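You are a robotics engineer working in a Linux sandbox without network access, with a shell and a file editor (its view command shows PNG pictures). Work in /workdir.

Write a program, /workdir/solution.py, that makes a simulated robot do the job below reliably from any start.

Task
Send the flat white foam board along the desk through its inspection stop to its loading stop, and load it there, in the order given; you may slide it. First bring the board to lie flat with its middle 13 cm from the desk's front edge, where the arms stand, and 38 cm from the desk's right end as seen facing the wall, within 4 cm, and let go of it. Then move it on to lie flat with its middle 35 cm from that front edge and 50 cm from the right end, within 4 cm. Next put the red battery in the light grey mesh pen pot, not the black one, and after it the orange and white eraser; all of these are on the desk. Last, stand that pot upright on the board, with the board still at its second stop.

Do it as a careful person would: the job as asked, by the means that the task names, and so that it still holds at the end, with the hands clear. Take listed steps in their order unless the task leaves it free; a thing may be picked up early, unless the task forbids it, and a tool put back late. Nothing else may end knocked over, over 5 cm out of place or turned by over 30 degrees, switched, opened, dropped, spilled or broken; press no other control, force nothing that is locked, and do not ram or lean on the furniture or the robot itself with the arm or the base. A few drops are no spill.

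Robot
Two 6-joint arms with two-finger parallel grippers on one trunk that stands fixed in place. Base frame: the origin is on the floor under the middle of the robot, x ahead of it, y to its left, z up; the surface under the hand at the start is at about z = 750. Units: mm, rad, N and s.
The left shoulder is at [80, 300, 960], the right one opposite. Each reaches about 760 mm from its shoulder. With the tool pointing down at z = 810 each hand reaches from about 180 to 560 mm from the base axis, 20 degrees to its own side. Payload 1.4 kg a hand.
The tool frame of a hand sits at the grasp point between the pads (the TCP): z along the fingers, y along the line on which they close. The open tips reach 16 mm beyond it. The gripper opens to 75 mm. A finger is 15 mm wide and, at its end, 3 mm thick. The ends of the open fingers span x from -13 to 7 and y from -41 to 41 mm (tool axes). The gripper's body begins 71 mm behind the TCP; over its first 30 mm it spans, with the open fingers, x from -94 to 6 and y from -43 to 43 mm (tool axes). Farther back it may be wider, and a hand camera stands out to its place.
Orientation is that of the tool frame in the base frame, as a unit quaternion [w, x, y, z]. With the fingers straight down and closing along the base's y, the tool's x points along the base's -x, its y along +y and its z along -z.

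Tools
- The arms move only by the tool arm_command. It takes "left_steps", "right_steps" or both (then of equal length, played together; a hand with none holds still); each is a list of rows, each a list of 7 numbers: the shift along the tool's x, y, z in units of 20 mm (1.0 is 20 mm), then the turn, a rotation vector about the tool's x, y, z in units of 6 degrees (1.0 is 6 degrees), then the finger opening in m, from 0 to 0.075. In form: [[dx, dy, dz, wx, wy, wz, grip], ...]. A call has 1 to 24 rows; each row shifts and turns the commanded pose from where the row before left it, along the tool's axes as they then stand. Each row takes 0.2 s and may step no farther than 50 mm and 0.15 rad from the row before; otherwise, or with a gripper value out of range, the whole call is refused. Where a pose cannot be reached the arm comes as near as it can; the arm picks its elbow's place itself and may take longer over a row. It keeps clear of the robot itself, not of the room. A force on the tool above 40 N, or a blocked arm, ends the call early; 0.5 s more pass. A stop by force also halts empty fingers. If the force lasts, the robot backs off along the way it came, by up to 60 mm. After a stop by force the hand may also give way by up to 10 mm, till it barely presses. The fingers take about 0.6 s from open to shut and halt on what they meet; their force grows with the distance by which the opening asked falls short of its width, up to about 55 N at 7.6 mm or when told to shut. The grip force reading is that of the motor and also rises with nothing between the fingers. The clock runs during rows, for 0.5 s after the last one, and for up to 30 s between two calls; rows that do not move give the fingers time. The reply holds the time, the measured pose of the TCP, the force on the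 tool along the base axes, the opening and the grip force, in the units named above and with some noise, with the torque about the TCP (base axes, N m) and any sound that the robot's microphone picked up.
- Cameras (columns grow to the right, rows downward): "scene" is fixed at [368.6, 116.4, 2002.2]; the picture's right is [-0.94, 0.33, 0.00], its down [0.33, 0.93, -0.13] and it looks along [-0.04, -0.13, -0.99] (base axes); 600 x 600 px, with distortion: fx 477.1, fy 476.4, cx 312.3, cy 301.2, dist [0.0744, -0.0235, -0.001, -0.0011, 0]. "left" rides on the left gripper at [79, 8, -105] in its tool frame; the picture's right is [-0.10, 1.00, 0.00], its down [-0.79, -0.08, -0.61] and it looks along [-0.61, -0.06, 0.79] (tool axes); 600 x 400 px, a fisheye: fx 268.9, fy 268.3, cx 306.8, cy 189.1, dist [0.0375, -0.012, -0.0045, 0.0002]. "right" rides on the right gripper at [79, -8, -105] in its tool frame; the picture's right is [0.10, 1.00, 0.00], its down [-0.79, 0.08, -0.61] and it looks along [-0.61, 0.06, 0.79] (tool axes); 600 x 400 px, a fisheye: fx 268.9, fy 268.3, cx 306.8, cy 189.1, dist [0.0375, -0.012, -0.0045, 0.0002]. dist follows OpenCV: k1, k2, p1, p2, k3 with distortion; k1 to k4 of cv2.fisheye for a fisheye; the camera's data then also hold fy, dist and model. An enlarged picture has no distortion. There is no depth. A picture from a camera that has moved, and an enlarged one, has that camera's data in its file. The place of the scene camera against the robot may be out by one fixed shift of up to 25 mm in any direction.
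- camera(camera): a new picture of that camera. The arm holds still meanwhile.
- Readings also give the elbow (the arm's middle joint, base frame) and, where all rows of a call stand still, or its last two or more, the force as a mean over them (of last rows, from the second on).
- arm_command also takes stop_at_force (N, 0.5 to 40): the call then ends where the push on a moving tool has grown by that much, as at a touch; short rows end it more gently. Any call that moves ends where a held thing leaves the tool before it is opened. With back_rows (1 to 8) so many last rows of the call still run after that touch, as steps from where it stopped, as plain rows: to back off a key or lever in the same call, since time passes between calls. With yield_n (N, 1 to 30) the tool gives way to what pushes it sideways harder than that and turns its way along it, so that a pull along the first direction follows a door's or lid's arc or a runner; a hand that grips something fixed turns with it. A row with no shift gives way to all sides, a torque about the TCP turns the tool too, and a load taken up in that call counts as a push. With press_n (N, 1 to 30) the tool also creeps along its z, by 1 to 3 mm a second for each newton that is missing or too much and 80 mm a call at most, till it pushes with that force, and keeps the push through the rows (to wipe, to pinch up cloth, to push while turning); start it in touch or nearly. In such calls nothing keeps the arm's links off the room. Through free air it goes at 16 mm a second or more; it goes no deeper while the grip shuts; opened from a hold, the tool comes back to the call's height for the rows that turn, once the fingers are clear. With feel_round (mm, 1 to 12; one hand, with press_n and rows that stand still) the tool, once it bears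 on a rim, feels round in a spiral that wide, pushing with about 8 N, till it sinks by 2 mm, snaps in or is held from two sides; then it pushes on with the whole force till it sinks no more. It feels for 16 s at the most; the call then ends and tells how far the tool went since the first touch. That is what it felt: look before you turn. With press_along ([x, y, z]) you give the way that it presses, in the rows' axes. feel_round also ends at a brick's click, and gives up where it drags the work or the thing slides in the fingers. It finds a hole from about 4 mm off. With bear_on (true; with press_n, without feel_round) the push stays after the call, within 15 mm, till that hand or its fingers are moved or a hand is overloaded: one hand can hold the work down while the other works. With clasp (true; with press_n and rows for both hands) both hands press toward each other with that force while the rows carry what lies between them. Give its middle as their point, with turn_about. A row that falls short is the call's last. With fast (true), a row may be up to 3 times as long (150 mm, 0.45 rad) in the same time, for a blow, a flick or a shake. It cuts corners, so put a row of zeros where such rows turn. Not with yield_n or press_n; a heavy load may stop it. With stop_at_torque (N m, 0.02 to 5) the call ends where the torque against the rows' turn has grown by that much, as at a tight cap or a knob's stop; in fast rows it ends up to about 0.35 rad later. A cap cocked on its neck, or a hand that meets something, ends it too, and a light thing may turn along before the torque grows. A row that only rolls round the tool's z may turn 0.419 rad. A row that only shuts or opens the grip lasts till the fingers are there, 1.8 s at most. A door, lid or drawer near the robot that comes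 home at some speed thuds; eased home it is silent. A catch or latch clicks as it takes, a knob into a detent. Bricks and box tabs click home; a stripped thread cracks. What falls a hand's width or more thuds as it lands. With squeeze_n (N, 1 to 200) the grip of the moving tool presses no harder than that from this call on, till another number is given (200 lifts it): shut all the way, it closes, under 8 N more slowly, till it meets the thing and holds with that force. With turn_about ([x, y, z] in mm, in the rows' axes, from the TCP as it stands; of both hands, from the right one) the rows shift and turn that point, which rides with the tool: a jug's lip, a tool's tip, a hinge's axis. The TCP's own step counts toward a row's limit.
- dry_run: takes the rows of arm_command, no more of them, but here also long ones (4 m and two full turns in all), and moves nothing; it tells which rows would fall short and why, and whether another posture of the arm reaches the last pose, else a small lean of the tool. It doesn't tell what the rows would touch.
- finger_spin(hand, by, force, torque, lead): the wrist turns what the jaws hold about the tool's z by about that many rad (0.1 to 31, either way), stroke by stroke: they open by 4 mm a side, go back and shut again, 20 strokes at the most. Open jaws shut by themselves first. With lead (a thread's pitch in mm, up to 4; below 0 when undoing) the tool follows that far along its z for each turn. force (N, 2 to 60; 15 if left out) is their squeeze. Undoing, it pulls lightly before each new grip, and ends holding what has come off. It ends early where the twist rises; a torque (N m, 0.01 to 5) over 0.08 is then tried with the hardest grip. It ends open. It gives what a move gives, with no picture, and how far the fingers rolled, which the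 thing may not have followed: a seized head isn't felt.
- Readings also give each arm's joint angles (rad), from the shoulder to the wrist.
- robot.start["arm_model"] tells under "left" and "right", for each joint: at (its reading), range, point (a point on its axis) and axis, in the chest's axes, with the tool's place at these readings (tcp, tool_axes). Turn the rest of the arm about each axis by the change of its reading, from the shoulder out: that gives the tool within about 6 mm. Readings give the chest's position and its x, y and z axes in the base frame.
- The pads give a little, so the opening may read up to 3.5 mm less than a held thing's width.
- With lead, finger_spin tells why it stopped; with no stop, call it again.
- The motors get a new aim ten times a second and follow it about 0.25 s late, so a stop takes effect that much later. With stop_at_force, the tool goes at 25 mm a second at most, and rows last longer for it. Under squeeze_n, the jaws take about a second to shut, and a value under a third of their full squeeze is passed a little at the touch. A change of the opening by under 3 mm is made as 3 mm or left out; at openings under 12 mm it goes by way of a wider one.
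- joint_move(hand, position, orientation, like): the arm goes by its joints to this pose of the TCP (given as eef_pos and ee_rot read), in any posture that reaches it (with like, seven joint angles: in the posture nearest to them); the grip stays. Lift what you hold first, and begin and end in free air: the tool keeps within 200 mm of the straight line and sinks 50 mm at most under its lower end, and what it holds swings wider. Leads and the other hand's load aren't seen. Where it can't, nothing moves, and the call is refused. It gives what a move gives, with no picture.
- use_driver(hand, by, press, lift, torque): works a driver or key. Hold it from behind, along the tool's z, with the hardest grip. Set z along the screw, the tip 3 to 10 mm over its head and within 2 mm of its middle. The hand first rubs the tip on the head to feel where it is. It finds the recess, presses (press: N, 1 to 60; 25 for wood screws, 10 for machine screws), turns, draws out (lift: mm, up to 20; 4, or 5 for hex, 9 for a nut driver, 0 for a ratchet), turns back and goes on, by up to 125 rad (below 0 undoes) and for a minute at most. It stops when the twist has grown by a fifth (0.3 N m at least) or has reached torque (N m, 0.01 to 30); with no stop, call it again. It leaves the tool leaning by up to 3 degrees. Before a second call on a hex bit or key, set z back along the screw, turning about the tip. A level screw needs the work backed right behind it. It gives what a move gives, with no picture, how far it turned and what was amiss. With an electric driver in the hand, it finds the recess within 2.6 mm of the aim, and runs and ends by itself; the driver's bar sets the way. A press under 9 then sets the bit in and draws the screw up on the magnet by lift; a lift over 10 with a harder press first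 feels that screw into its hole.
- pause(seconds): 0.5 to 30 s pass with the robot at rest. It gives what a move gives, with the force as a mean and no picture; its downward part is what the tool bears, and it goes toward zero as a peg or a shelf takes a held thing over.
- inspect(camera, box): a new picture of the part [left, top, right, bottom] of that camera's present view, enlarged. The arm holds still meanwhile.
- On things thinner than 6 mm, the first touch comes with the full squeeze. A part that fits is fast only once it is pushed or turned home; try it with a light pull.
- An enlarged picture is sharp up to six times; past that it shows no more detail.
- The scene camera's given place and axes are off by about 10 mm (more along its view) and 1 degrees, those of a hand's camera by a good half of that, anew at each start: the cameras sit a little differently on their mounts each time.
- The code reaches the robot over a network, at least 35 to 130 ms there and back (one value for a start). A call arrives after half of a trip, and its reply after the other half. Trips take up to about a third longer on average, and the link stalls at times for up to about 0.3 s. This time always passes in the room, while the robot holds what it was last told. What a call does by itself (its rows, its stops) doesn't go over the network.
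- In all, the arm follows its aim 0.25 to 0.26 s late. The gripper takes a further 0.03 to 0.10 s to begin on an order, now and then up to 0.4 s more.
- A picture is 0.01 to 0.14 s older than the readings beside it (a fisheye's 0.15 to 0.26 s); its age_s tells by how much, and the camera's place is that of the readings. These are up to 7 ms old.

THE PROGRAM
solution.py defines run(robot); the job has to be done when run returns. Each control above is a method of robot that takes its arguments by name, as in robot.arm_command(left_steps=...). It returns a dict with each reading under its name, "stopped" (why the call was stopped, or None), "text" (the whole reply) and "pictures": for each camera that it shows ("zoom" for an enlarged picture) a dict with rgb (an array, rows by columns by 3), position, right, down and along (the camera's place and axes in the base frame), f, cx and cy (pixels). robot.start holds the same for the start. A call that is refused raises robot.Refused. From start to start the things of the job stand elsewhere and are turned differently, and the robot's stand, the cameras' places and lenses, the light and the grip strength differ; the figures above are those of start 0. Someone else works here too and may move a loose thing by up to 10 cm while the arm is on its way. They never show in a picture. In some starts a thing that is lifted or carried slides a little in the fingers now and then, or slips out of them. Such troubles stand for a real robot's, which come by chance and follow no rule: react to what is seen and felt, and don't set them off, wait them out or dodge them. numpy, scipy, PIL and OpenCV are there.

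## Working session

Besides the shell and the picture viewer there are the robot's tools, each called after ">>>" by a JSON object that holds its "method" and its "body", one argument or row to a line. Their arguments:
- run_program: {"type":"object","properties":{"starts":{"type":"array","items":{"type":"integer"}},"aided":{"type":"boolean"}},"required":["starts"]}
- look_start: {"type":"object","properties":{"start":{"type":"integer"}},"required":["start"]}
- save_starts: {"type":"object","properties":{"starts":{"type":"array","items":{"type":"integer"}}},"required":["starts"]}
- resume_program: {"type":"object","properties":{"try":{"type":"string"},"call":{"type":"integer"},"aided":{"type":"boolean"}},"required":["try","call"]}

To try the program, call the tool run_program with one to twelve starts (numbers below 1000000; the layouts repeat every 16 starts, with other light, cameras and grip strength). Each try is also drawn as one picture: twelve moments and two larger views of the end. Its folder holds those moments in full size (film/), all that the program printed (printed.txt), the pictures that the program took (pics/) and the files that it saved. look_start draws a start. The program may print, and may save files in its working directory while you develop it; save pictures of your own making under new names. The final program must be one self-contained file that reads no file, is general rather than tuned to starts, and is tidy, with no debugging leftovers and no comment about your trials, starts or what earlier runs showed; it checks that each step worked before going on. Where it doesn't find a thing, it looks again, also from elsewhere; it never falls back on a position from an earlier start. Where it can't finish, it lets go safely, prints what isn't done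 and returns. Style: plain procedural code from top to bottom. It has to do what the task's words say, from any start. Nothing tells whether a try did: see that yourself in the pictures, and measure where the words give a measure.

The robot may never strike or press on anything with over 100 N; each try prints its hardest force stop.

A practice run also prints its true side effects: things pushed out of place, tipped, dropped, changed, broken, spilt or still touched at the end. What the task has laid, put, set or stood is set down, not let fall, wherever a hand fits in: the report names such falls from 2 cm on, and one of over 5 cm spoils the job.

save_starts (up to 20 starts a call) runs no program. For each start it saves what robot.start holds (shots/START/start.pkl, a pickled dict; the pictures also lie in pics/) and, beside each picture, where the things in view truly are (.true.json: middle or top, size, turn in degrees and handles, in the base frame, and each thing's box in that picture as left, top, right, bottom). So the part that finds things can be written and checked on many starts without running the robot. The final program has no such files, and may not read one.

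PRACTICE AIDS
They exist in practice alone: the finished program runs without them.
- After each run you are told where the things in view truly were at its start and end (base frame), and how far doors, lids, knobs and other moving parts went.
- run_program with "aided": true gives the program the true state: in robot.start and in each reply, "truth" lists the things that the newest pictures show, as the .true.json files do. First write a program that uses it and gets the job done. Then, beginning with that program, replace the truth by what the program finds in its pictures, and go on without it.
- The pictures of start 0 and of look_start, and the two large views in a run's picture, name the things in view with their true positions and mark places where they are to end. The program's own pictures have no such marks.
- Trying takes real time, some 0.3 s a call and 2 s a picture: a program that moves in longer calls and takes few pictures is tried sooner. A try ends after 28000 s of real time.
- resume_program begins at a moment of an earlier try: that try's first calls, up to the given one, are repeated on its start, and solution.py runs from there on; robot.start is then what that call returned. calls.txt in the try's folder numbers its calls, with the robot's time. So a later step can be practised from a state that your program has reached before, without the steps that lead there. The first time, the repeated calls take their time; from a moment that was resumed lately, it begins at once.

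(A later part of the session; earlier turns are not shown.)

View /tmp/m.png

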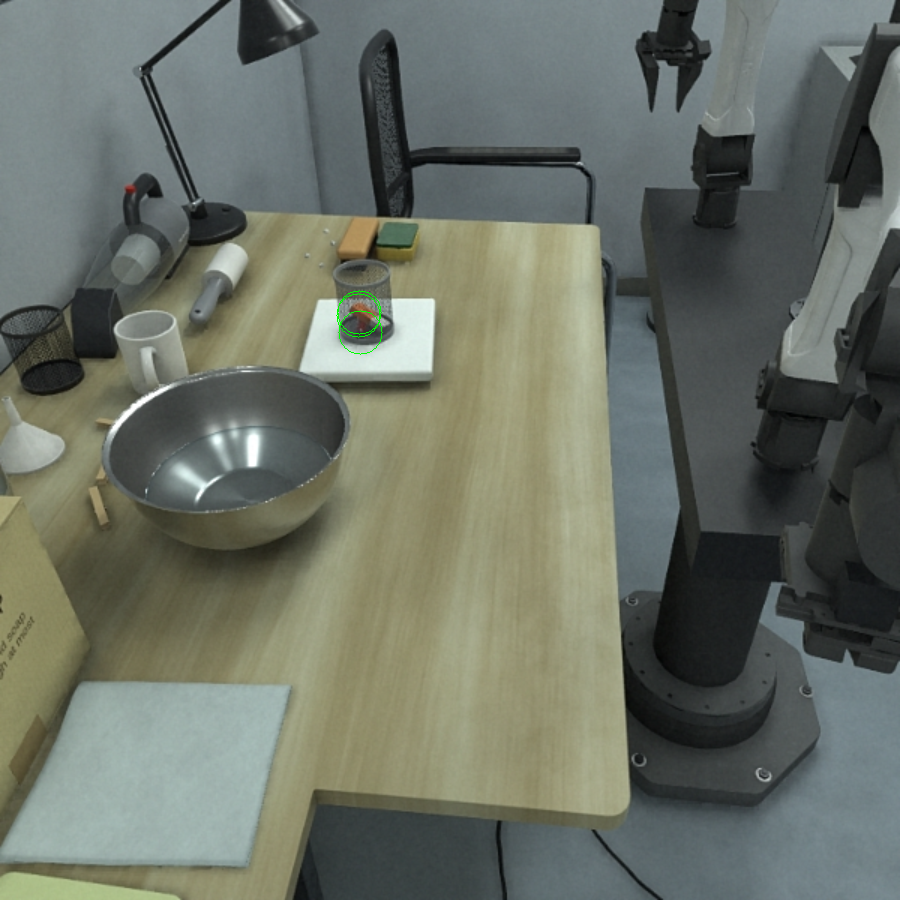

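```bash
cd /workdir; ls; ls dev; wc -l dev/p*.py; cat dev/build.sh; cat dev/p4_steps.py
```

```text
dev
dev_bak_ctx4
final_v1.py
pics
runs
shots
solution.py
start0
a1.py
a2.py
a3.py
a4.py
an.py
base0.py
build.sh
cam.py
dbg.py
drags.py
e1.py
e2.py
e3.py
e4.py
ed.py
lay.py
lg.sh
mont.py
p1_head.py
p2_vision.py
p3_motion.py
p4_steps.py
pics.py
sm.sh
t1.py
t10.py
t2.py
t3.py
t4.py
t5.py
t6.py
t7.py
t8.py
t9.py
truepose.py
v0.py
   43 dev/p1_head.py
  335 dev/p2_vision.py
  495 dev/p3_motion.py
  379 dev/p4_steps.py
   11 dev/pics.py
 1263 total
#!/bin/sh
cd /workdir/dev
if [ "$1" = final ]; then
  cat p1_head.py p2_vision.py p3_motion.py p4_steps.py | grep -v '#DBG' | sed 's/  #REL$//' > ../solution.py
else
  cat p1_head.py p2_vision.py p3_motion.py p4_steps.py dbg.py | grep -v '#REL$' > ../solution.py
fi
python -c "import ast;ast.parse(open('/workdir/solution.py').read())"


# ---------------------------------------------------------------- planning
# A plan holds a hand, its opening, the pose to work at, and the poses on the way there from which it looks.

def lack(value, wanted):
    return max(wanted - value, 0)


def backed_off(pose, distance):
    return np.r_[pose[:3] - distance * tool_axes(pose)[:, 2], pose[3:]]


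def plan_drag(job, goal):
    """Where to press the shut fingers on the board to slide it; pitched too far, their pads lose hold."""
    board, gripper, plans = job["map"]["board"], gripper_points(0), []
    way = goal - board["at"]
    offsets = [np.zeros(3)] + [size * heading(angle) for size in (25, 45, 65) for angle in range(0, 360, 20)]
    for hand, offset, pitch in itertools.product(job["hands"], offsets, (10, 18, 26, 32)):
        spot = board["at"] + offset + UP * BOARD[2]
        yaw = bearing(hand, max(spot, spot + way, key=lambda place: apart(place, hand["base"])))
        pose = resting((yaw, pitch, 0), UP * 16, spot, gripper)
        end = pose + [*way, 0, 0, 0]
        reach = spare(hand, pose, end, raised(pose, 40), raised(end, 40))
        if inset(job, spot) < 45 or reach < 5:
            continue
        room = min(clearance(job, pose + share * (end - pose), gripper, ("board",)) for share in (0, 0.5, 1))
        if room > 12:
            cost = np.linalg.norm(offset) / 4 + abs(pitch - 17 - 12 * unit(way) @ heading(yaw))
            plans.append({"hand": hand, "opening": 0, "pose": pose, "way": way,
                          "cost": cost + lack(reach, 30) + lack(room, 25) + lack(inset(job, spot), 70),
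                          "looks": [lookout(hand, board["at"], 190), raised(pose, 35)]})
    return cheapest(plans)


def way_in(job, hand, name, pose, gripper):
    """Where to come down, with its cost, for a first look at an item: over it, or aside if that is too tight."""
    options = []
    for offset in [np.zeros(3)] + [size * heading(angle) for size in (20, 40, 60) for angle in range(0, 360, 30)]:
        far = raised(pose, 75) + [*offset, 0, 0, 0]
        sight = (job["map"][name]["at"] - far[:3]) @ tool_axes(far) - CAMERA
        slant = np.degrees(np.arctan2(-sight[0], sight[2]))
        cost = np.linalg.norm(offset) / 8 + (lack(25, slant) + lack(slant, 8) if offset.any() else 0)
        if options and cost > cheapest(options)["cost"]:
            continue
        reach, room = spare(hand, far), clearance(job, far, gripper, (name,))
        passage = clearance(job, (far + raised(pose, 40)) / 2, gripper, (name,), True)
        if reach > 5 and room > 10 and passage > 3:
            cost += lack(reach, 15) / 2 + (lack(room, 28 + job["margin"]) ** 2 + lack(passage, 15) ** 2) / 10
            options.append({"pose": far, "cost": cost})
    return cheapest(options)


def plan_grasp(job, name):
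    """How to take an item across its length, nose down so that it hangs slanted over the pot. The soft arm drifts
    outward as it sinks, and a fingertip beyond the desk's edge must be the higher one, or it catches on that edge."""
    item, plan = job["map"][name], {"cost": np.inf}
    hands = [hand for hand in job["hands"] if apart(hand["base"], job["map"]["pot"]["at"]) < 630]
    for hand, extra in itertools.product(hands, (30, 18)):
        opening = item["size"][1] + extra
        gripper, skews = gripper_points(opening), (0, -12, 12, -24, 24) + ((-36, 36) if extra == 30 else ())
        distance = apart(hand["base"], item["at"])
        aim = item["at"] - distance / 200 * heading(bearing(hand, item["at"]))
        for roll, skew, flip, pitch in itertools.product((0, -9, 9, -18, 18), skews, (0, 180), range(-35, 56, 10)):
            cost = abs(skew) / 2 + abs(pitch + 15) / 3 + abs(roll) + (30 - extra) / 2 + distance / 100
            cost += 3 * (lack(24, abs(skew)) + lack(9, abs(roll)) + lack(45, pitch))
            if cost > plan["cost"]:
                continue
            pose = resting((item["yaw"] + flip + skew, pitch, roll), np.array([-2, 0, 10]), aim, gripper)
            ends, fingers = (pose, raised(pose, 40)), gripper[0] @ tool_axes(pose).T + pose[:3]
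            reach = spare(hand, *ends)
            room = min(clearance(job, end, gripper, (name,), True) for end in ends) if reach > 5 else -1
            cost += lack(reach, 25) / 2 + lack(room, 22 + job["margin"]) ** 2 / 10
            cost += 3 * lack(inset(job, fingers[fingers[:, 2] < DESK_Z + 4]), 6)
            cost += sum(12 for missed in job["missed"] if np.abs(wrap(pose - missed)).max() < 8)
            far = room > 0 and cost < plan["cost"] and way_in(job, hand, name, pose, gripper)
            if far and cost + far["cost"] < plan["cost"]:
                plan = {"hand": hand, "opening": opening, "pose": pose, "cost": cost + far["cost"],
                        "room": room, "reach": reach, "aside": (far["pose"] - pose)[:2], "farcost": far["cost"],  #DBG
                        "looks": [far["pose"], raised(pose, 28)], "way_out": [far["pose"]]}
    return plan if "pose" in plan else None


def plan_drop(job, hand, middle, length):
    """How to dip a held item into the pot; its middle and its lengthwise direction are in the tool's frame."""
    pot, gripper, plans = job["map"]["pot"], gripper_points(25), []
    rim = pot["at"] + UP * POT_HEIGHT
    for twist, pitch in itertools.product((0, -30, 30, -60, 60), (0, 8, 16, 22, 28, 34, 40)):
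        pose = placed((bearing(hand, rim) + twist, pitch, 0), middle, rim)
        pose[2] = placed(pose[3:], RIM_POINT, rim)[2]
        far = backed_off(raised(pose, 10), 100)
        reach, room = spare(hand, pose, raised(pose, 65), far), clearance(job, pose, gripper, ("pot", *ITEMS))
        if reach > 5 and room > 8:
            slant = np.degrees(np.arcsin(abs(tool_axes(pose)[2] @ length)))
            cost = abs(twist) / 6 + abs(pitch - 22) / 2 + lack(slant, 45) + lack(reach, 25) + 2 * lack(room, 22)
            plans.append({"hand": hand, "opening": 0, "pose": pose, "cost": cost, "looks": [far, raised(pose, 60)]})
    return cheapest(plans)


def rim_pinches(job, hand, place, pitch, side, gripper):
    """The best pose, with its cost, that has the fingers astride one side of the rim of a pot at this place."""
    options = []
    for twist in range(-75, 76, 15):
        yaw = bearing(hand, place) + twist
        pose = placed((yaw, pitch, 0), RIM_POINT, place + UP * POT_HEIGHT + side * (POT_RADIUS - 2) * heading(yaw + 90))
        reach = spare(hand, pose, raised(pose, 55))
        room = clearance(job, pose, gripper, ("pot", *ITEMS)) if reach > 8 else -1
        if room > 8:
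            options.append({"pose": pose, "cost": abs(twist) / 6 + lack(reach, 35) + 2 * lack(room, 22)})
    return cheapest(options)


def plan_carry(job, goal):
    """How to pinch the pot's rim so that the same grip can stand it at the goal, or a little short of it."""
    pot, opening, plans = job["map"]["pot"], 46, []
    gripper = gripper_points(opening)
    for hand, pitch, side in itertools.product(job["hands"], (10, 22, 30, 36, 42, 48), (-1, 1)):
        take = rim_pinches(job, hand, pot["at"], pitch, side, gripper)
        for short in (0, 15, 30) if take else ():
            place = goal - short * heading(bearing(hand, goal))
            put = rim_pinches(job, hand, place, pitch, side, gripper)
            if put:
                far = backed_off(np.r_[pot["at"] + UP * 80, take["pose"][3:]], 115)
                plans.append({"hand": hand, "opening": opening, "pose": take["pose"], "put": put["pose"],
                              "place": place, "cost": take["cost"] + put["cost"] + abs(pitch - 22) / 2 + short,
                              "looks": [far, raised(take["pose"], 48)]})
    return cheapest(plans)


# ---------------------------------------------------------------- steps

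def close_in(job, name, planner):
    """Bring a hand just over a thing, checking on the way that it is still there; gives the plan that held."""
    for attempt in range(6):
        plan = planner()
        log_plan(name, plan)  #DBG
        if plan is None:
            return None
        hand, (far, near) = plan["hand"], plan["looks"]
        park(job, but=hand)
        if attempt == 3 and not holds(job, hand):
            register(job, hand, name)
        hand["grip"], hand["bias"] = plan["opening"], hand["registered"].copy()
        if not travel(job, hand, far):
            job["margin"] += 6
            return None
        if not confirm(job, hand, name, 30 + 4 * attempt):
            continue
        hand["way_out"] = plan.get("way_out", [])
        if not (follow(job, hand, [raised(near, 12), near], 25) and trim(job, hand, near, 4)):
            job["margin"] += 6
            return None
        for look in range(3):
            before = hand["bias"].copy()
            if not confirm(job, hand, name, 22 + 4 * attempt):
                break
            if not trim(job, hand, near):
                return None
            if look == 2 or apart(before, hand["bias"]) < 4:
                return plan
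    return None


def drag_board(job, goal):
    """Press the fingertips on the board, slide it to the goal and let go."""
    plan = close_in(job, "board", lambda: plan_drag(job, goal))
    if plan is None:
        return
    hand = plan["hand"]
    height = touch_down(job, hand, plan["pose"][2])
    log("board touch", height)  #DBG
    if abs(height) < 16:
        shift(job, hand, plan["way"], 8, **pressing(job, hand, 2))
        job["map"]["board"] = {**job["map"]["board"], "at": goal}
    shift(job, hand, UP * 70, 10)


def send_board(job, stop, within=18):
    """Slide the board until it is seen at a stop."""
    goal = on_desk(job, STOPS[stop])
    for attempt in range(6):
        board = locate(job, "board")
        if not board:
            return False
        log("board off", stop, apart(board["at"], goal))  #DBG
        if apart(board["at"], goal) < (within if attempt < 3 else 28):
            return True
        if attempt < 5:
            drag_board(job, goal)
    return False


def take_item(job, name):
    """Grasp an item; gives the hand, and the item's middle and lengthwise direction in the tool's frame."""
    plan = close_in(job, name, lambda: plan_grasp(job, name))
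    if plan is None:
        return None
    hand, item = plan["hand"], job["map"][name]
    height = touch_down(job, hand, plan["pose"][2])  #DBG
    touch_down(job, hand, plan["pose"][2])  #REL
    width = set_grip(job, hand, 0)
    pose = pose_of(job, hand)
    log("item touch", height, "width", width, "xy", (pose - plan["pose"])[:2])  #DBG
    if np.abs(width - item["size"][1:]).min() < 5:
        axes, pose[2] = tool_axes(pose), plan["pose"][2]
        middle = (item["at"] + UP * item["size"][2] / 2 - pose[:3]) @ axes * [1, 0, 1]
        if shift(job, hand, UP * 40, 10) and opening_of(job, hand) > width - 3:
            back_out(job, hand)
            return hand, middle, unit(heading(item["yaw"]) @ axes * [1, 0, 1])
    job["missed"].append(plan["pose"])
    set_grip(job, hand, plan["opening"])
    shift(job, hand, UP * 40)
    return None


def set_down(job, hand, z):
    """Lower what the hand holds until it rests, near a height of the tool, and let go of it."""
    touch_down(job, hand, z)
    set_grip(job, hand, min(opening_of(job, hand) + 18, WIDE_OPEN))
    shift(job, hand, UP * 60)


def seen_in_pot(job, view, name):
    """Whether the item's colour shows on the pot's floor."""
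    floor = job["map"]["pot"]["at"] + grid(*[np.arange(-32, 33, 1.0)] * 2, 14)
    inside = (np.linalg.norm((floor - floor[32, 32])[..., :2], axis=2) < 32) & in_view(view, floor)
    log("in pot", name, [round(float(sample(view, c, floor)[inside].sum())) for c in ("red", "orange")])  #DBG
    return sample(view, ITEMS[name]["colour"], floor)[inside].sum() > 80


def drop_item(job, hand, middle, length):
    """Dip the held item into the pot and let go; gives the plan if it was let go there."""
    for attempt in range(4):
        plan = close_in(job, "pot", lambda: plan_drop(job, hand, middle, length) if holds(job, hand) else None)
        if plan is None or not holds(job, hand):
            return None
        dipped = sink_to(job, hand, plan["pose"][2]) < 22 + 5 * attempt
        seen = sighted(job, hand_view(job, hand), "pot")
        log("confirm dipped", seen and (seen["at"] - job["map"]["pot"]["at"], round(seen["lift"]), round(100 * seen["score"])))  #DBG
        if dipped and (apart(seen["at"], job["map"]["pot"]["at"]) < 20 if seen else attempt > 0):
            set_grip(job, hand, opening_of(job, hand) + 9)
            shift(job, hand, UP * 65)
            return plan
        shift(job, hand, UP * 65)
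    return None


def look_into_pot(job, name, hand, poses):
    """Whether a hand sees the item in the pot from one of these poses."""
    hand["grip"] = 0
    return any(travel(job, hand, pose, within=8) and seen_in_pot(job, hand_view(job, hand), name) for pose in poses)


def fill_pot(job, name):
    """Put an item in the pot."""
    plan = None
    for attempt in range(7):
        survey(job)
        if not locate(job, "pot"):
            return False
        pot = job["map"]["pot"]["at"]
        if attempt and seen_in_pot(job, scene_view(job, pot, 130), name):
            break
        if not locate(job, name):
            hand = nearest_hand(job, pot)
            park(job, but=hand)
            if plan or look_into_pot(job, name, hand, [lookout(hand, pot, 200)]):
                break
            return False
        if apart(job["map"][name]["at"], pot) < POT_RADIUS:
            break
        held = take_item(job, name)
        if held:
            hand, origin, bias = held[0], pose_of(job, held[0]), held[0]["bias"]
            plan = drop_item(job, *held)
            if plan and look_into_pot(job, name, hand, [plan["looks"][0], lookout(hand, job["map"]["pot"]["at"], 200)]):
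                break
            if holds(job, hand):
                hand["bias"] = bias
                travel(job, hand, origin, 25)
                set_down(job, hand, origin[2] - 75)
    else:
        return False
    job["map"].pop(name, None)
    return True


def carry_pot(job, goal):
    """Pinch the pot's rim, carry it low to the goal and set it down."""
    plan = close_in(job, "pot", lambda: plan_carry(job, goal))
    if plan is None:
        return False
    hand, pot = plan["hand"], job["map"]["pot"]["at"]
    if sink_to(job, hand, plan["pose"][2]) < 12 and 1.5 < set_grip(job, hand, 0) < 25:
        start = pose_of(job, hand)
        put = raised(plan["put"], start[2] - plan["pose"][2])
        over = (start[:3] - pot) @ tool_axes(start)
        path = arc(hand, start, put, 11)
        for pose in path:
            foot = np.r_[(pose[:3] - tool_axes(pose) @ over)[:2], 0]
            gap = gap_to("board", job["map"]["board"], foot[None])[0] - POT_RADIUS
            pose[2] = start[2] - pot[2] + DESK_Z + 16 + BOARD[2] * ramp(-gap, -60, -25)
        if follow(job, hand, path[:1], 12) and trim(job, hand, path[0], 5) and follow(job, hand, path, 12):
            trim(job, hand, path[-1], 6)
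        if holds(job, hand):
            log("pot touch", touch_down(job, hand, put[2]))  #DBG
            touch_down(job, hand, put[2])  #REL
            job["map"]["pot"] = {"at": plan["place"]}
    set_grip(job, hand, plan["opening"])
    shift(job, hand, UP * 60)
    return True


def load_board(job):
    """Stand the pot on the board; if the board has left its stop, unload it and slide it back first."""
    for attempt in range(7):
        if not (locate(job, "board") and locate(job, "pot")):
            return False
        board, pot = job["map"]["board"], job["map"]["pot"]
        at_stop = apart(board["at"], on_desk(job, STOPS["loading stop"])) < 28
        gap = gap_to("board", board, pot["at"][None] * [1, 1, 0])[0]
        log("board off", apart(board["at"], on_desk(job, STOPS["loading stop"])), "gap", gap)  #DBG
        if at_stop and gap < -POT_RADIUS:
            return True
        middle = board["at"] + UP * BOARD[2]
        if attempt == 6 or not (at_stop or gap < 0 or send_board(job, "loading stop")):
            return False
        if at_stop or gap < 0:
            carry_pot(job, middle if at_stop and plan_carry(job, middle) else on_desk(job, RELAY))


def none_left_out(job):
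    """Whether the scene camera sees no item lying away from the pot."""
    view = scene_view(job)
    items = [find(job, view, name, work_area(job)) for name in ITEMS]
    return not any(item and item["score"] > 0.5 and apart(item["at"], job["map"]["pot"]["at"]) > 100 for item in items)


def prepare(job):
    """Map the desk, register each hand to the map, and look for what the scene camera has not shown."""
    if not map_desk(job):
        return False
    landmarks = [name for name in ("board", "pot", "bowl") if name in job["map"]]
    for hand in job["hands"]:
        landmarks.sort(key=lambda name: apart(hand["base"], job["map"][name]["at"]))
        if not any(register(job, hand, name) for name in landmarks * 2):
            return False
    for name in ("bowl", "board", "pot", *ITEMS):
        if name not in job["map"]:
            locate(job, name)
    return "board" in job["map"] and "pot" in job["map"]


def run(robot):
    start = robot.start
    hands = [{"name": name, "base": np.array(start["chest position"]) + [*start["arm_model"][name]["point"][0][:2], 0],
              "bias": np.zeros(3), "lean": np.zeros(3), "mount": np.zeros(3), "grip": WIDE_OPEN,
              "parked": False, "way_out": []} for name in ("left", "right")]
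    for hand in hands:
        hand["rest"] = rest_pose(hand, np.array(start["pictures"]["scene"]["position"]))
    job = {"robot": robot, "reply": start, "hands": hands, "map": {}, "scene_shift": np.zeros(3),
           "margin": 0, "missed": []}
    log_start(job)  #DBG
    steps = [("find the desk and the things on it", prepare, ())]
    steps += [(f"bring the board to its {stop}", send_board, (stop,)) for stop in STOPS]
    steps += [(f"put the {name} in the pot", fill_pot, (name,)) for name in ITEMS]
    steps += [("stand the pot on the board", load_board, ()), ("keep both items in the pot", none_left_out, ())]
    try:
        while steps and steps[0][1](job, *steps[0][2]):
            log("DONE", steps[0][0])  #DBG
            steps.pop(0)
    except robot.Refused as refusal:
        print("A call was refused:", refusal)
    for hand in hands:
        if holds(job, hand):
            set_down(job, hand, DESK_Z)
    park(job)
    print("Not done: " + "; ".join(step[0] for step in steps) if steps else "All done.")
    log_end(job)  #DBG
```

```bash
cd /workdir; cat dev/p1_head.py dev/p2_vision.py
```

```text
"""Slide the foam board through its two stops, fill the grey pen pot and stand it on the board.

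The scene camera maps the desk, and each hand is registered to that map through its own camera.
Lengths are in mm and angles in degrees. A tool pose is [x, y, z, yaw, pitch, roll], where zero
angles point the fingers straight down and a positive pitch swings them away from the robot.
"""
import itertools

import cv2
import numpy as np
from scipy.spatial.transform import Rotation

# The desk and the things on it; a stop is given from the front edge and from the right end.
DESK_Z = 750.0
DESK_THICKNESS = 25.0
WORK_AREA = (500.0, 1180.0)
STOPS = {"inspection stop": (130.0, 380.0), "loading stop": (350.0, 500.0)}
RELAY = (130.0, 600.0)
BOARD = np.array([215.0, 190.0, 28.0])
POT_RADIUS, POT_HEIGHT = 39.0, 98.0
BOWL_RADIUS, BOWL_HEIGHT = 130.0, 125.0
BOWL_WALL = ((0, 20, 45, 70, 95), (75, 98, 115, 125, BOWL_RADIUS))
ITEMS = {
    "battery": {"size": np.array([50.0, 14.5, 14.5]), "colour": "red", "coloured": 39.0},
    "eraser": {"size": np.array([62.0, 22.0, 12.0]), "colour": "orange", "coloured": 41.0},
}

# How well a shape has to match, in the scene camera and in a hand's.
LEAST_SCORE = {"board": (0.3, 0.33), "pot": (0.3, 0.48), "bowl": (0.25, 0.3),
               "battery": (0.3, 0.4), "eraser": (0.35, 0.4)}

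# The arm, and the gripper in its tool frame; the hand's camera has to stay out of a box about the chest.
UPPER_ARM, FOREARM, WRIST_LINK = 264.0, 252.2, 74.0
WRIST = np.array([-43.5, 0.0, -166.5])
FINGER_OUTLINE = np.array([[-34, 2.6, -9], [-8, 0.8, 16], [4.3, 1.4, 16],
                           [4.3, 3, 16], [6, 7.2, -13.8], [6, 12.4, -26]])
FINGER_SECTIONS = np.array([[16, -8, 3], [-14, -39, 10], [-34, -60, 17], [-55, -100, 25], [-66, -100, 25]], float)
CAMERA = np.array([79.0, 0.0, -105.0])
CHEST = np.array([175.0, 450.0, 880.0])
RIM_POINT = np.array([-10.7, 0.0, -8.0])
WIDE_OPEN = 75.0
TRAVEL_Z = 920.0
UP = np.array([0.0, 0.0, 1.0])


# ---------------------------------------------------------------- pictures

def ramp(value, low, high):
    return np.clip((value - low) / (high - low), 0, 1)


def unit(vectors):
    return vectors / np.linalg.norm(vectors, axis=-1, keepdims=True)


def heading(yaw):
    return np.array([np.cos(np.radians(yaw)), np.sin(np.radians(yaw)), 0.0])


def turn(degrees):
    return Rotation.from_rotvec(degrees, degrees=True).as_matrix()


def develop(picture):
    """Camera data and colour layers (0 to 1) of a picture, with the desk's wood as the reference."""
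    log = np.log(cv2.GaussianBlur(picture["rgb"].astype(np.float32), (0, 0), 0.7) + 6)
    warm, blue, light = log[..., 0] - log[..., 1], log[..., 2] - log[..., 1], log[..., 1]
    yellow = 0.5 * warm - blue
    lit = light > np.percentile(light, 90) - 1.1
    top = np.percentile(yellow[lit & (warm < np.median(warm[lit]) + 0.25)], 95)
    wood = lit & (yellow > top - 0.15) & (yellow < top)
    warm, blue, light, yellow = (m - np.median(m[wood]) for m in (warm, blue, light, yellow))
    grey, dark, bright = ramp(-yellow, 0.08, 0.28), ramp(-light, 0.9, 1.25), ramp(light, 0.1, 0.35)
    coloured = ramp(warm, 0.15, 0.35) * ramp(light + warm, -1.9, -1.5)
    orange = ramp((0.35 - blue) / np.maximum(warm + 0.1, 0.1), 0.35, 0.65)
    odd = np.maximum(grey, coloured)
    unknown = dark * (1 - coloured)
    view = {key: picture[key] for key in ("f", "cx", "cy", "fy", "dist", "model") if key in picture}
    view["eye"] = np.array(picture["position"], float)
    view["axes"] = np.array([picture["right"], picture["down"], picture["along"]], float)
    view["layers"] = {
        "wood": (1 - odd) * (1 - ramp(-light, 1.3, 1.7)),
        "odd": odd * (1 - unknown) + 0.3 * unknown,
        "white": grey * bright,
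        "mesh": np.maximum(grey * (1 - ramp(light, 0.15, 0.35)), coloured) * (1 - unknown) + 0.3 * unknown,
        "red": coloured * (1 - orange),
        "orange": coloured * orange,
        "dark": ramp(-light, 0.3, 1.2),
    }
    return view


def project(view, points):
    """Pixel columns and rows of points given in the map's frame."""
    local = (points - view["eye"]).astype(np.float32) @ view["axes"].T.astype(np.float32)
    x, y, z = local[..., 0], local[..., 1], local[..., 2]
    k = [float(value) for value in view.get("dist", np.zeros(5))]
    if view.get("model") == "fisheye":
        radius = np.hypot(x, y) + 1e-6
        angle = np.arctan2(radius, z)
        a2 = np.minimum(angle * angle, 1.7)
        gain = angle * (1 + a2 * (k[0] + a2 * (k[1] + a2 * (k[2] + a2 * k[3])))) / radius
        x, y = x * gain, y * gain
    else:
        x, y = x / np.maximum(z, 1), y / np.maximum(z, 1)
        r2 = np.minimum(x * x + y * y, 1.5)
        gain = 1 + r2 * (k[0] + r2 * (k[1] + r2 * k[4]))
        x, y = (x * gain + 2 * k[2] * x * y + k[3] * (r2 + 2 * x * x),
                y * gain + 2 * k[3] * x * y + k[2] * (r2 + 2 * y * y))
    return float(view["cx"]) + float(view["f"]) * x, float(view["cy"]) + float(view.get("fy", view["f"])) * y


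def sample(view, layer, points):
    """A layer's values at a two-dimensional array of points; the picture's border continues outward."""
    columns, rows = project(view, points)
    return cv2.remap(view["layers"][layer], columns, rows, cv2.INTER_LINEAR, borderMode=cv2.BORDER_REPLICATE)


def in_view(view, points, margin=2):
    columns, rows = project(view, points)
    height, width = view["layers"]["wood"].shape
    inside = (columns > margin) & (columns < width - margin) & (rows > margin) & (rows < height - margin)
    if view.get("model") == "fisheye":
        inside &= np.hypot(columns - view["cx"], rows - view["cy"]) < 0.48 * width - margin
    return inside


def grid(xs, ys, z):
    x, y = np.meshgrid(xs, ys, indexing="ij")
    return np.dstack([x, y, np.full(x.shape, z)])


# ---------------------------------------------------------------- shapes
# A shape is a list of probes (layer, points, weights); where it matches, the weighted sum is near 1.

def edge_probes(layer, points, outward, gaps, share=1.0):
    """Probes that expect the layer on the inner side of an outline and not on its outer side."""
    inner = np.vstack([points - gap * outward for gap, _ in gaps])
    outer = np.vstack([points + gap * outward for _, gap in gaps])
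    return layer, np.vstack([inner, outer]), np.repeat([share, -share], len(inner)) / len(inner)


def box_outline(centre, yaw, size, eye, count):
    """Points on the silhouette of a lying box, and their outward directions."""
    points, outward = [], []
    for side in range(4):
        normal, along = heading(yaw + 90 * side), heading(yaw + 90 * side + 90)
        middle = centre + normal * size[side % 2] / 2
        middle = middle - UP * size[2] / 2 * np.sign((eye - middle) @ normal)
        points += [middle + step * size[1 - side % 2] * along for step in np.linspace(-0.42, 0.42, count)]
        outward += [normal] * count
    return np.array(points), np.array(outward)


def ring_outline(centre, radius, eye, count):
    """Points on a level circle, and their outward directions across the line of sight."""
    radial = np.array([heading(angle) for angle in np.arange(count) * 360 / count])
    points = centre + radius * radial
    return points, unit(np.cross(np.cross(UP, radial), eye - points))


def board_shape(board, eye, gaps=(1.5, 4, 12)):
    centre = board["at"] + UP * BOARD[2] / 2
    top = box_outline(centre + UP * 13, board["yaw"], BOARD * [1, 1, 0], eye, 10)
    whole = box_outline(centre, board["yaw"], BOARD, eye, 10)
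    return [edge_probes("white", *top, [(gap, gap) for gap in gaps], 0.4),
            edge_probes("wood", whole[0], -whole[1], [(gap, gap) for gap in gaps], 0.6)]


def pot_shape(pot, eye, gaps=(1.5, 4, 8)):
    """Probes about the rim and the floor, weighted by how much of the pot each line of sight meets."""
    rim, across_rim = ring_outline(pot["at"] + UP * (POT_HEIGHT - 3.5), POT_RADIUS, eye, 40)
    floor, across_floor = ring_outline(pot["at"] + UP * 3, POT_RADIUS, eye, 28)
    points = [rim + step * across_rim for step in (-1.2, 0, 1.2)]
    points += [rim + sign * (gap + 3.2) * across_rim for gap in gaps[:2] for sign in (-1, 1)]
    points += [floor + sign * gap * across_floor for gap in gaps for sign in (-1, 1)]
    points = np.vstack(points)
    origin, rays = eye - pot["at"], points - eye
    on_floor = origin + rays * ((3 - origin[2]) / rays[:, 2:])
    solid, clear = np.hypot(on_floor[:, 0], on_floor[:, 1]) < POT_RADIUS, np.ones(len(points))
    a, b = (rays[:, :2] ** 2).sum(1), rays[:, :2] @ origin[:2]
    spread = b * b - a * (origin[:2] @ origin[:2] - POT_RADIUS ** 2)
    for sign in (-1, 1):
        height = origin[2] + rays[:, 2] * (-b + sign * np.sqrt(np.maximum(spread, 0))) / a
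        clear *= np.where((spread > 0) & (height > 0) & (height < POT_HEIGHT), 0.68, 1)
    solid[:3 * len(rim)] = True
    expected = np.where(solid, 1, 1 - clear)
    weights = expected - expected.mean()
    return [("mesh", points, weights / (weights @ expected))]


def bowl_shape(bowl, eye, gaps=(2, 6, 15)):
    rim, across = ring_outline(bowl["at"] + UP * (BOWL_HEIGHT - 2), BOWL_RADIUS, eye, 48)
    return [edge_probes("wood", rim, -across, [(gap, gap) for gap in gaps])]


def item_shape(name, item, eye):
    """Probes in and about the item, weighted by what each line of sight meets; its yaw points to the pale end."""
    size, frame = item["size"], turn(UP * item["yaw"])
    centre = item["at"] + UP * size[2] / 2
    points = (np.arange(600)[:, None] * [0.81917, 0.67104, 0.5497] % 1 - 0.5) * (size + [14, 14, 8])
    rays = points[:, None] + unit(points - (eye - centre) @ frame)[:, None] * np.arange(-60, 60, 1.5)[:, None]
    inside = (np.abs(rays) < size / 2).all(2)
    if name == "battery":
        inside &= np.hypot(rays[..., 1], rays[..., 2]) < size[1] / 2
    solid = inside.any(1)
    coloured = solid & (rays[np.arange(len(rays)), inside.argmax(1), 0] < ITEMS[name]["coloured"] - size[0] / 2)
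    return [(layer, centre + points @ frame.T, share * np.where(met, 1 / met.sum(), -1 / (~met).sum()))
            for layer, met, share in (("odd", solid, 0.4), (ITEMS[name]["colour"], coloured, 0.6))]


def shape_of(name, thing, eye):
    if name in ITEMS:
        return item_shape(name, thing, eye)
    return {"board": board_shape, "pot": pot_shape, "bowl": bowl_shape}[name](thing, eye)


def desk_edge(desk, side, eye, gaps=(2, 6, 16)):
    """The desk's front edge (side 0) or its right end (side 1); its "at" is the corner between them."""
    inward, along = heading(desk["yaw"] + 90 * side), heading(desk["yaw"] + 90 - 90 * side)
    points = desk["at"] + np.arange(25, (1100, 620)[side], 15)[:, None] * along
    if (eye - desk["at"]) @ inward < 0:
        points = points - UP * DESK_THICKNESS
    return [edge_probes("wood", points, np.tile(-inward, (len(points), 1)), [(gap, gap) for gap in gaps])]


def finger_shape(opening, eye):
    """The silhouettes of the two fingertips, in the tool's frame."""
    points, outward = [], []
    for side in (-1, 1):
        corners = (FINGER_OUTLINE + [0, opening / 2, 0]) * [1, side, 1]
        for start, end in zip(corners, corners[1:]):
            points += [start + step * (end - start) for step in np.linspace(0.1, 0.9, 6)]
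            outward += [side * unit(np.cross(eye - start, end - start))] * 6
    return [edge_probes("dark", np.array(points), np.array(outward), [(0.6, 0.6), (1.2, 2), (1.5, 5)])]


# ---------------------------------------------------------------- fitting

def match(view, shape, pivot, moves):
    """How well a shape matches after each move: a shift, and a rotation vector about the pivot."""
    scores = np.zeros(len(moves))
    for first in range(0, len(moves), 1000):
        part = moves[first:first + 1000]
        turns = turn(part[:, 3:]).transpose(0, 2, 1).astype(np.float32)
        shifts = (pivot + part[:, None, :3]).astype(np.float32)
        for layer, points, weights in shape:
            moved = (points - pivot).astype(np.float32) @ turns + shifts
            scores[first:first + 1000] += sample(view, layer, moved) @ weights
    return scores


def settle(view, shape, pivot, spread, stiffness=(0,) * 6, rounds=14, count=200):
    """The move that matches best, by a shrinking random search; stiffness holds its parts toward zero."""
    random = np.random.default_rng(0)
    mean, cover = np.zeros(6), np.diag(np.square(spread, dtype=float))
    for _ in range(rounds):
        moves = random.multivariate_normal(mean, cover, count)
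        moves[0] = mean
        scores = match(view, shape, pivot, moves) - 0.01 * np.square(moves * stiffness).sum(1)
        elite = moves[np.argsort(-scores)[:count // 10]]
        cover = 0.75 * (elite - mean).T @ (elite - mean) / len(elite) + 0.25 * cover
        mean = elite.mean(0)
    return mean, match(view, shape, pivot, mean[None])[0]


def sweep(view, shape, thing, places, yaws=(0,), keep=1):
    """The thing at the best matching few of many places and turns, each 40 mm from the better ones."""
    moves = np.array([[*(place - thing["at"]), 0, 0, yaw] for place in places for yaw in yaws])
    scores, found = match(view, shape, thing["at"], moves), []
    for _ in range(keep):
        move = moves[np.argmax(scores)]
        found.append(moved_by(thing, move, scores.max()))
        scores[np.linalg.norm(moves[:, :2] - move[:2], axis=1) < 40] = -9
    return found


def best(fits):
    return max(fits, key=lambda fit: fit["score"], default=None)


def moved_by(thing, move, score):
    return {**thing, "at": thing["at"] + move[:3], "yaw": thing.get("yaw", 0) + move[5], "score": score}


def refine(view, name, thing, slack=0.0):
    """The thing fitted near where it is taken to be. Slack is the doubt about the camera's tilt in degrees;
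    with it, a large thing's height is fitted too and given as its "lift"."""
    floor, firm = thing["at"][2], 1 / max(slack, 0.1)
    free, spin = slack * (name not in ITEMS), {"pot": 0, "bowl": 0, "board": 0.4}.get(name, 1.5)
    for reach in (6, 2):
        pivot = thing["at"] + UP * POT_HEIGHT * (name == "pot")
        spread = (reach, reach, free * reach / 1.5, free, free, spin * reach)
        stiffness = (0, 0, firm / 5, firm, firm, 0)
        move, score = settle(view, shape_of(name, thing, view["eye"]), pivot, spread, stiffness, rounds=12)
        thing = moved_by(thing, move, score)
    return {**thing, "at": np.r_[thing["at"][:2], floor], "lift": thing["at"][2] - floor}


def places_in(view, area, z, step):
    """Places of an area (x from, x to, y from, y to) that the picture shows."""
    places = grid(np.arange(area[0], area[1] + 1, step), np.arange(area[2], area[3] + 1, step), z).reshape(-1, 3)
    return places[in_view(view, places)]


def around(place, reach):
    return place[0] - reach, place[0] + reach, place[1] - reach, place[1] + reach


def find_desk(view):
    """The desk's front right corner and its turn, with a score for each of the two edges."""
    desk = {"at": np.array([260.0, -570.0, DESK_Z]), "yaw": 0.0}
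    for side, yaws in ((0, np.arange(-9, 9.1, 0.75)), (1, (0,)), (0, (0,))):
        shifts = np.arange(-260, 261, 4)[:, None] * heading(desk["yaw"] + 90 * side)
        desk = sweep(view, desk_edge(desk, side, view["eye"], (4, 10, 20)), desk, desk["at"] + shifts, yaws)[0]
    shape = desk_edge(desk, 0, view["eye"]) + desk_edge(desk, 1, view["eye"])
    desk = moved_by(desk, *settle(view, shape, desk["at"], (4, 4, 0, 0, 0, 0.5)))
    edges = [desk_edge(desk, side, view["eye"]) for side in (0, 1)]
    return {**desk, "edges": [match(view, edge, desk["at"], np.zeros((1, 6)))[0] for edge in edges]}


def find_board(view, area, slack):
    places = places_in(view, area, DESK_Z, 12)
    if len(places):
        patch = grid((-50, 0, 50), (-50, 0, 50), BOARD[2]).reshape(-1, 3)
        places = places[sample(view, "white", places[:, None] + patch).mean(1) > 0.3]
    if len(places) == 0:
        return None
    board = {"at": places.mean(0), "yaw": 0.0}
    board = sweep(view, board_shape(board, view["eye"], (12,)), board, places, np.arange(0, 180, 7.5))[0]
    return best(refine(view, "board", {**board, "yaw": board["yaw"] + extra}, slack) for extra in (0, 90))


def find_pot(view, area, z, slack):
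    """The grey pot standing at height z."""
    places = places_in(view, area, z, 6)
    if len(places):
        disc = np.vstack([ring_outline(np.zeros(3), radius, UP * 1000, 10)[0] for radius in (15, 30)])
        places = places[sample(view, "mesh", places[:, None] + disc).mean(1) > 0.45]
    if len(places) == 0:
        return None
    fits = []
    for lift in (0, -12, 12) if slack else (0,):
        pot = {"at": places.mean(0) + UP * lift}
        fits += sweep(view, pot_shape(pot, view["eye"], (4, 8)), pot, places + UP * lift, keep=2)
    pot = best(refine(view, "pot", fit, slack) for fit in fits)
    return {**pot, "at": np.r_[pot["at"][:2], z], "lift": pot["at"][2] + pot["lift"] - z}


def find_bowl(view, area):
    places = places_in(view, area, DESK_Z, 10)
    if len(places) == 0:
        return None
    bowl = {"at": places.mean(0)}
    return refine(view, "bowl", sweep(view, bowl_shape(bowl, view["eye"], (10,)), bowl, places)[0])


def colour_spots(view, colour, area, z):
    """Middles of the patches of a colour on a level plane, largest first."""
    plane = grid(np.arange(area[0], area[1], 1.5), np.arange(area[2], area[3], 1.5), z)
    mask = ((sample(view, colour, plane) > 0.5) & in_view(view, plane)).astype(np.uint8)
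    mask = cv2.morphologyEx(mask, cv2.MORPH_CLOSE, np.ones((7, 7), np.uint8))
    count, labels, stats, _ = cv2.connectedComponentsWithStats(mask)
    sizes = stats[:, cv2.CC_STAT_AREA] * 1.5 ** 2
    patches = sorted(range(1, count), key=lambda n: -sizes[n])
    return [plane[labels == n].mean(0) for n in patches if 50 < sizes[n] < 3000]


def find_items(view, name, area):
    """What may be this item lying on the desk; the eraser may also lie on its narrow side."""
    fits = []
    sizes = [ITEMS[name]["size"]] + ([ITEMS[name]["size"][[0, 2, 1]]] if name == "eraser" else [])
    for spot, size in itertools.product(colour_spots(view, ITEMS[name]["colour"], area, DESK_Z + 10)[:4], sizes):
        places = grid(*(spot[:2, None] + np.arange(-18, 19, 3)), DESK_Z).reshape(-1, 3)
        items = [{"at": places.mean(0), "yaw": yaw, "size": size} for yaw in range(0, 360, 15)]
        item = best(sweep(view, item_shape(name, item, view["eye"]), item, places)[0] for item in items)
        fits.append(refine(view, name, item))
    return fits
```

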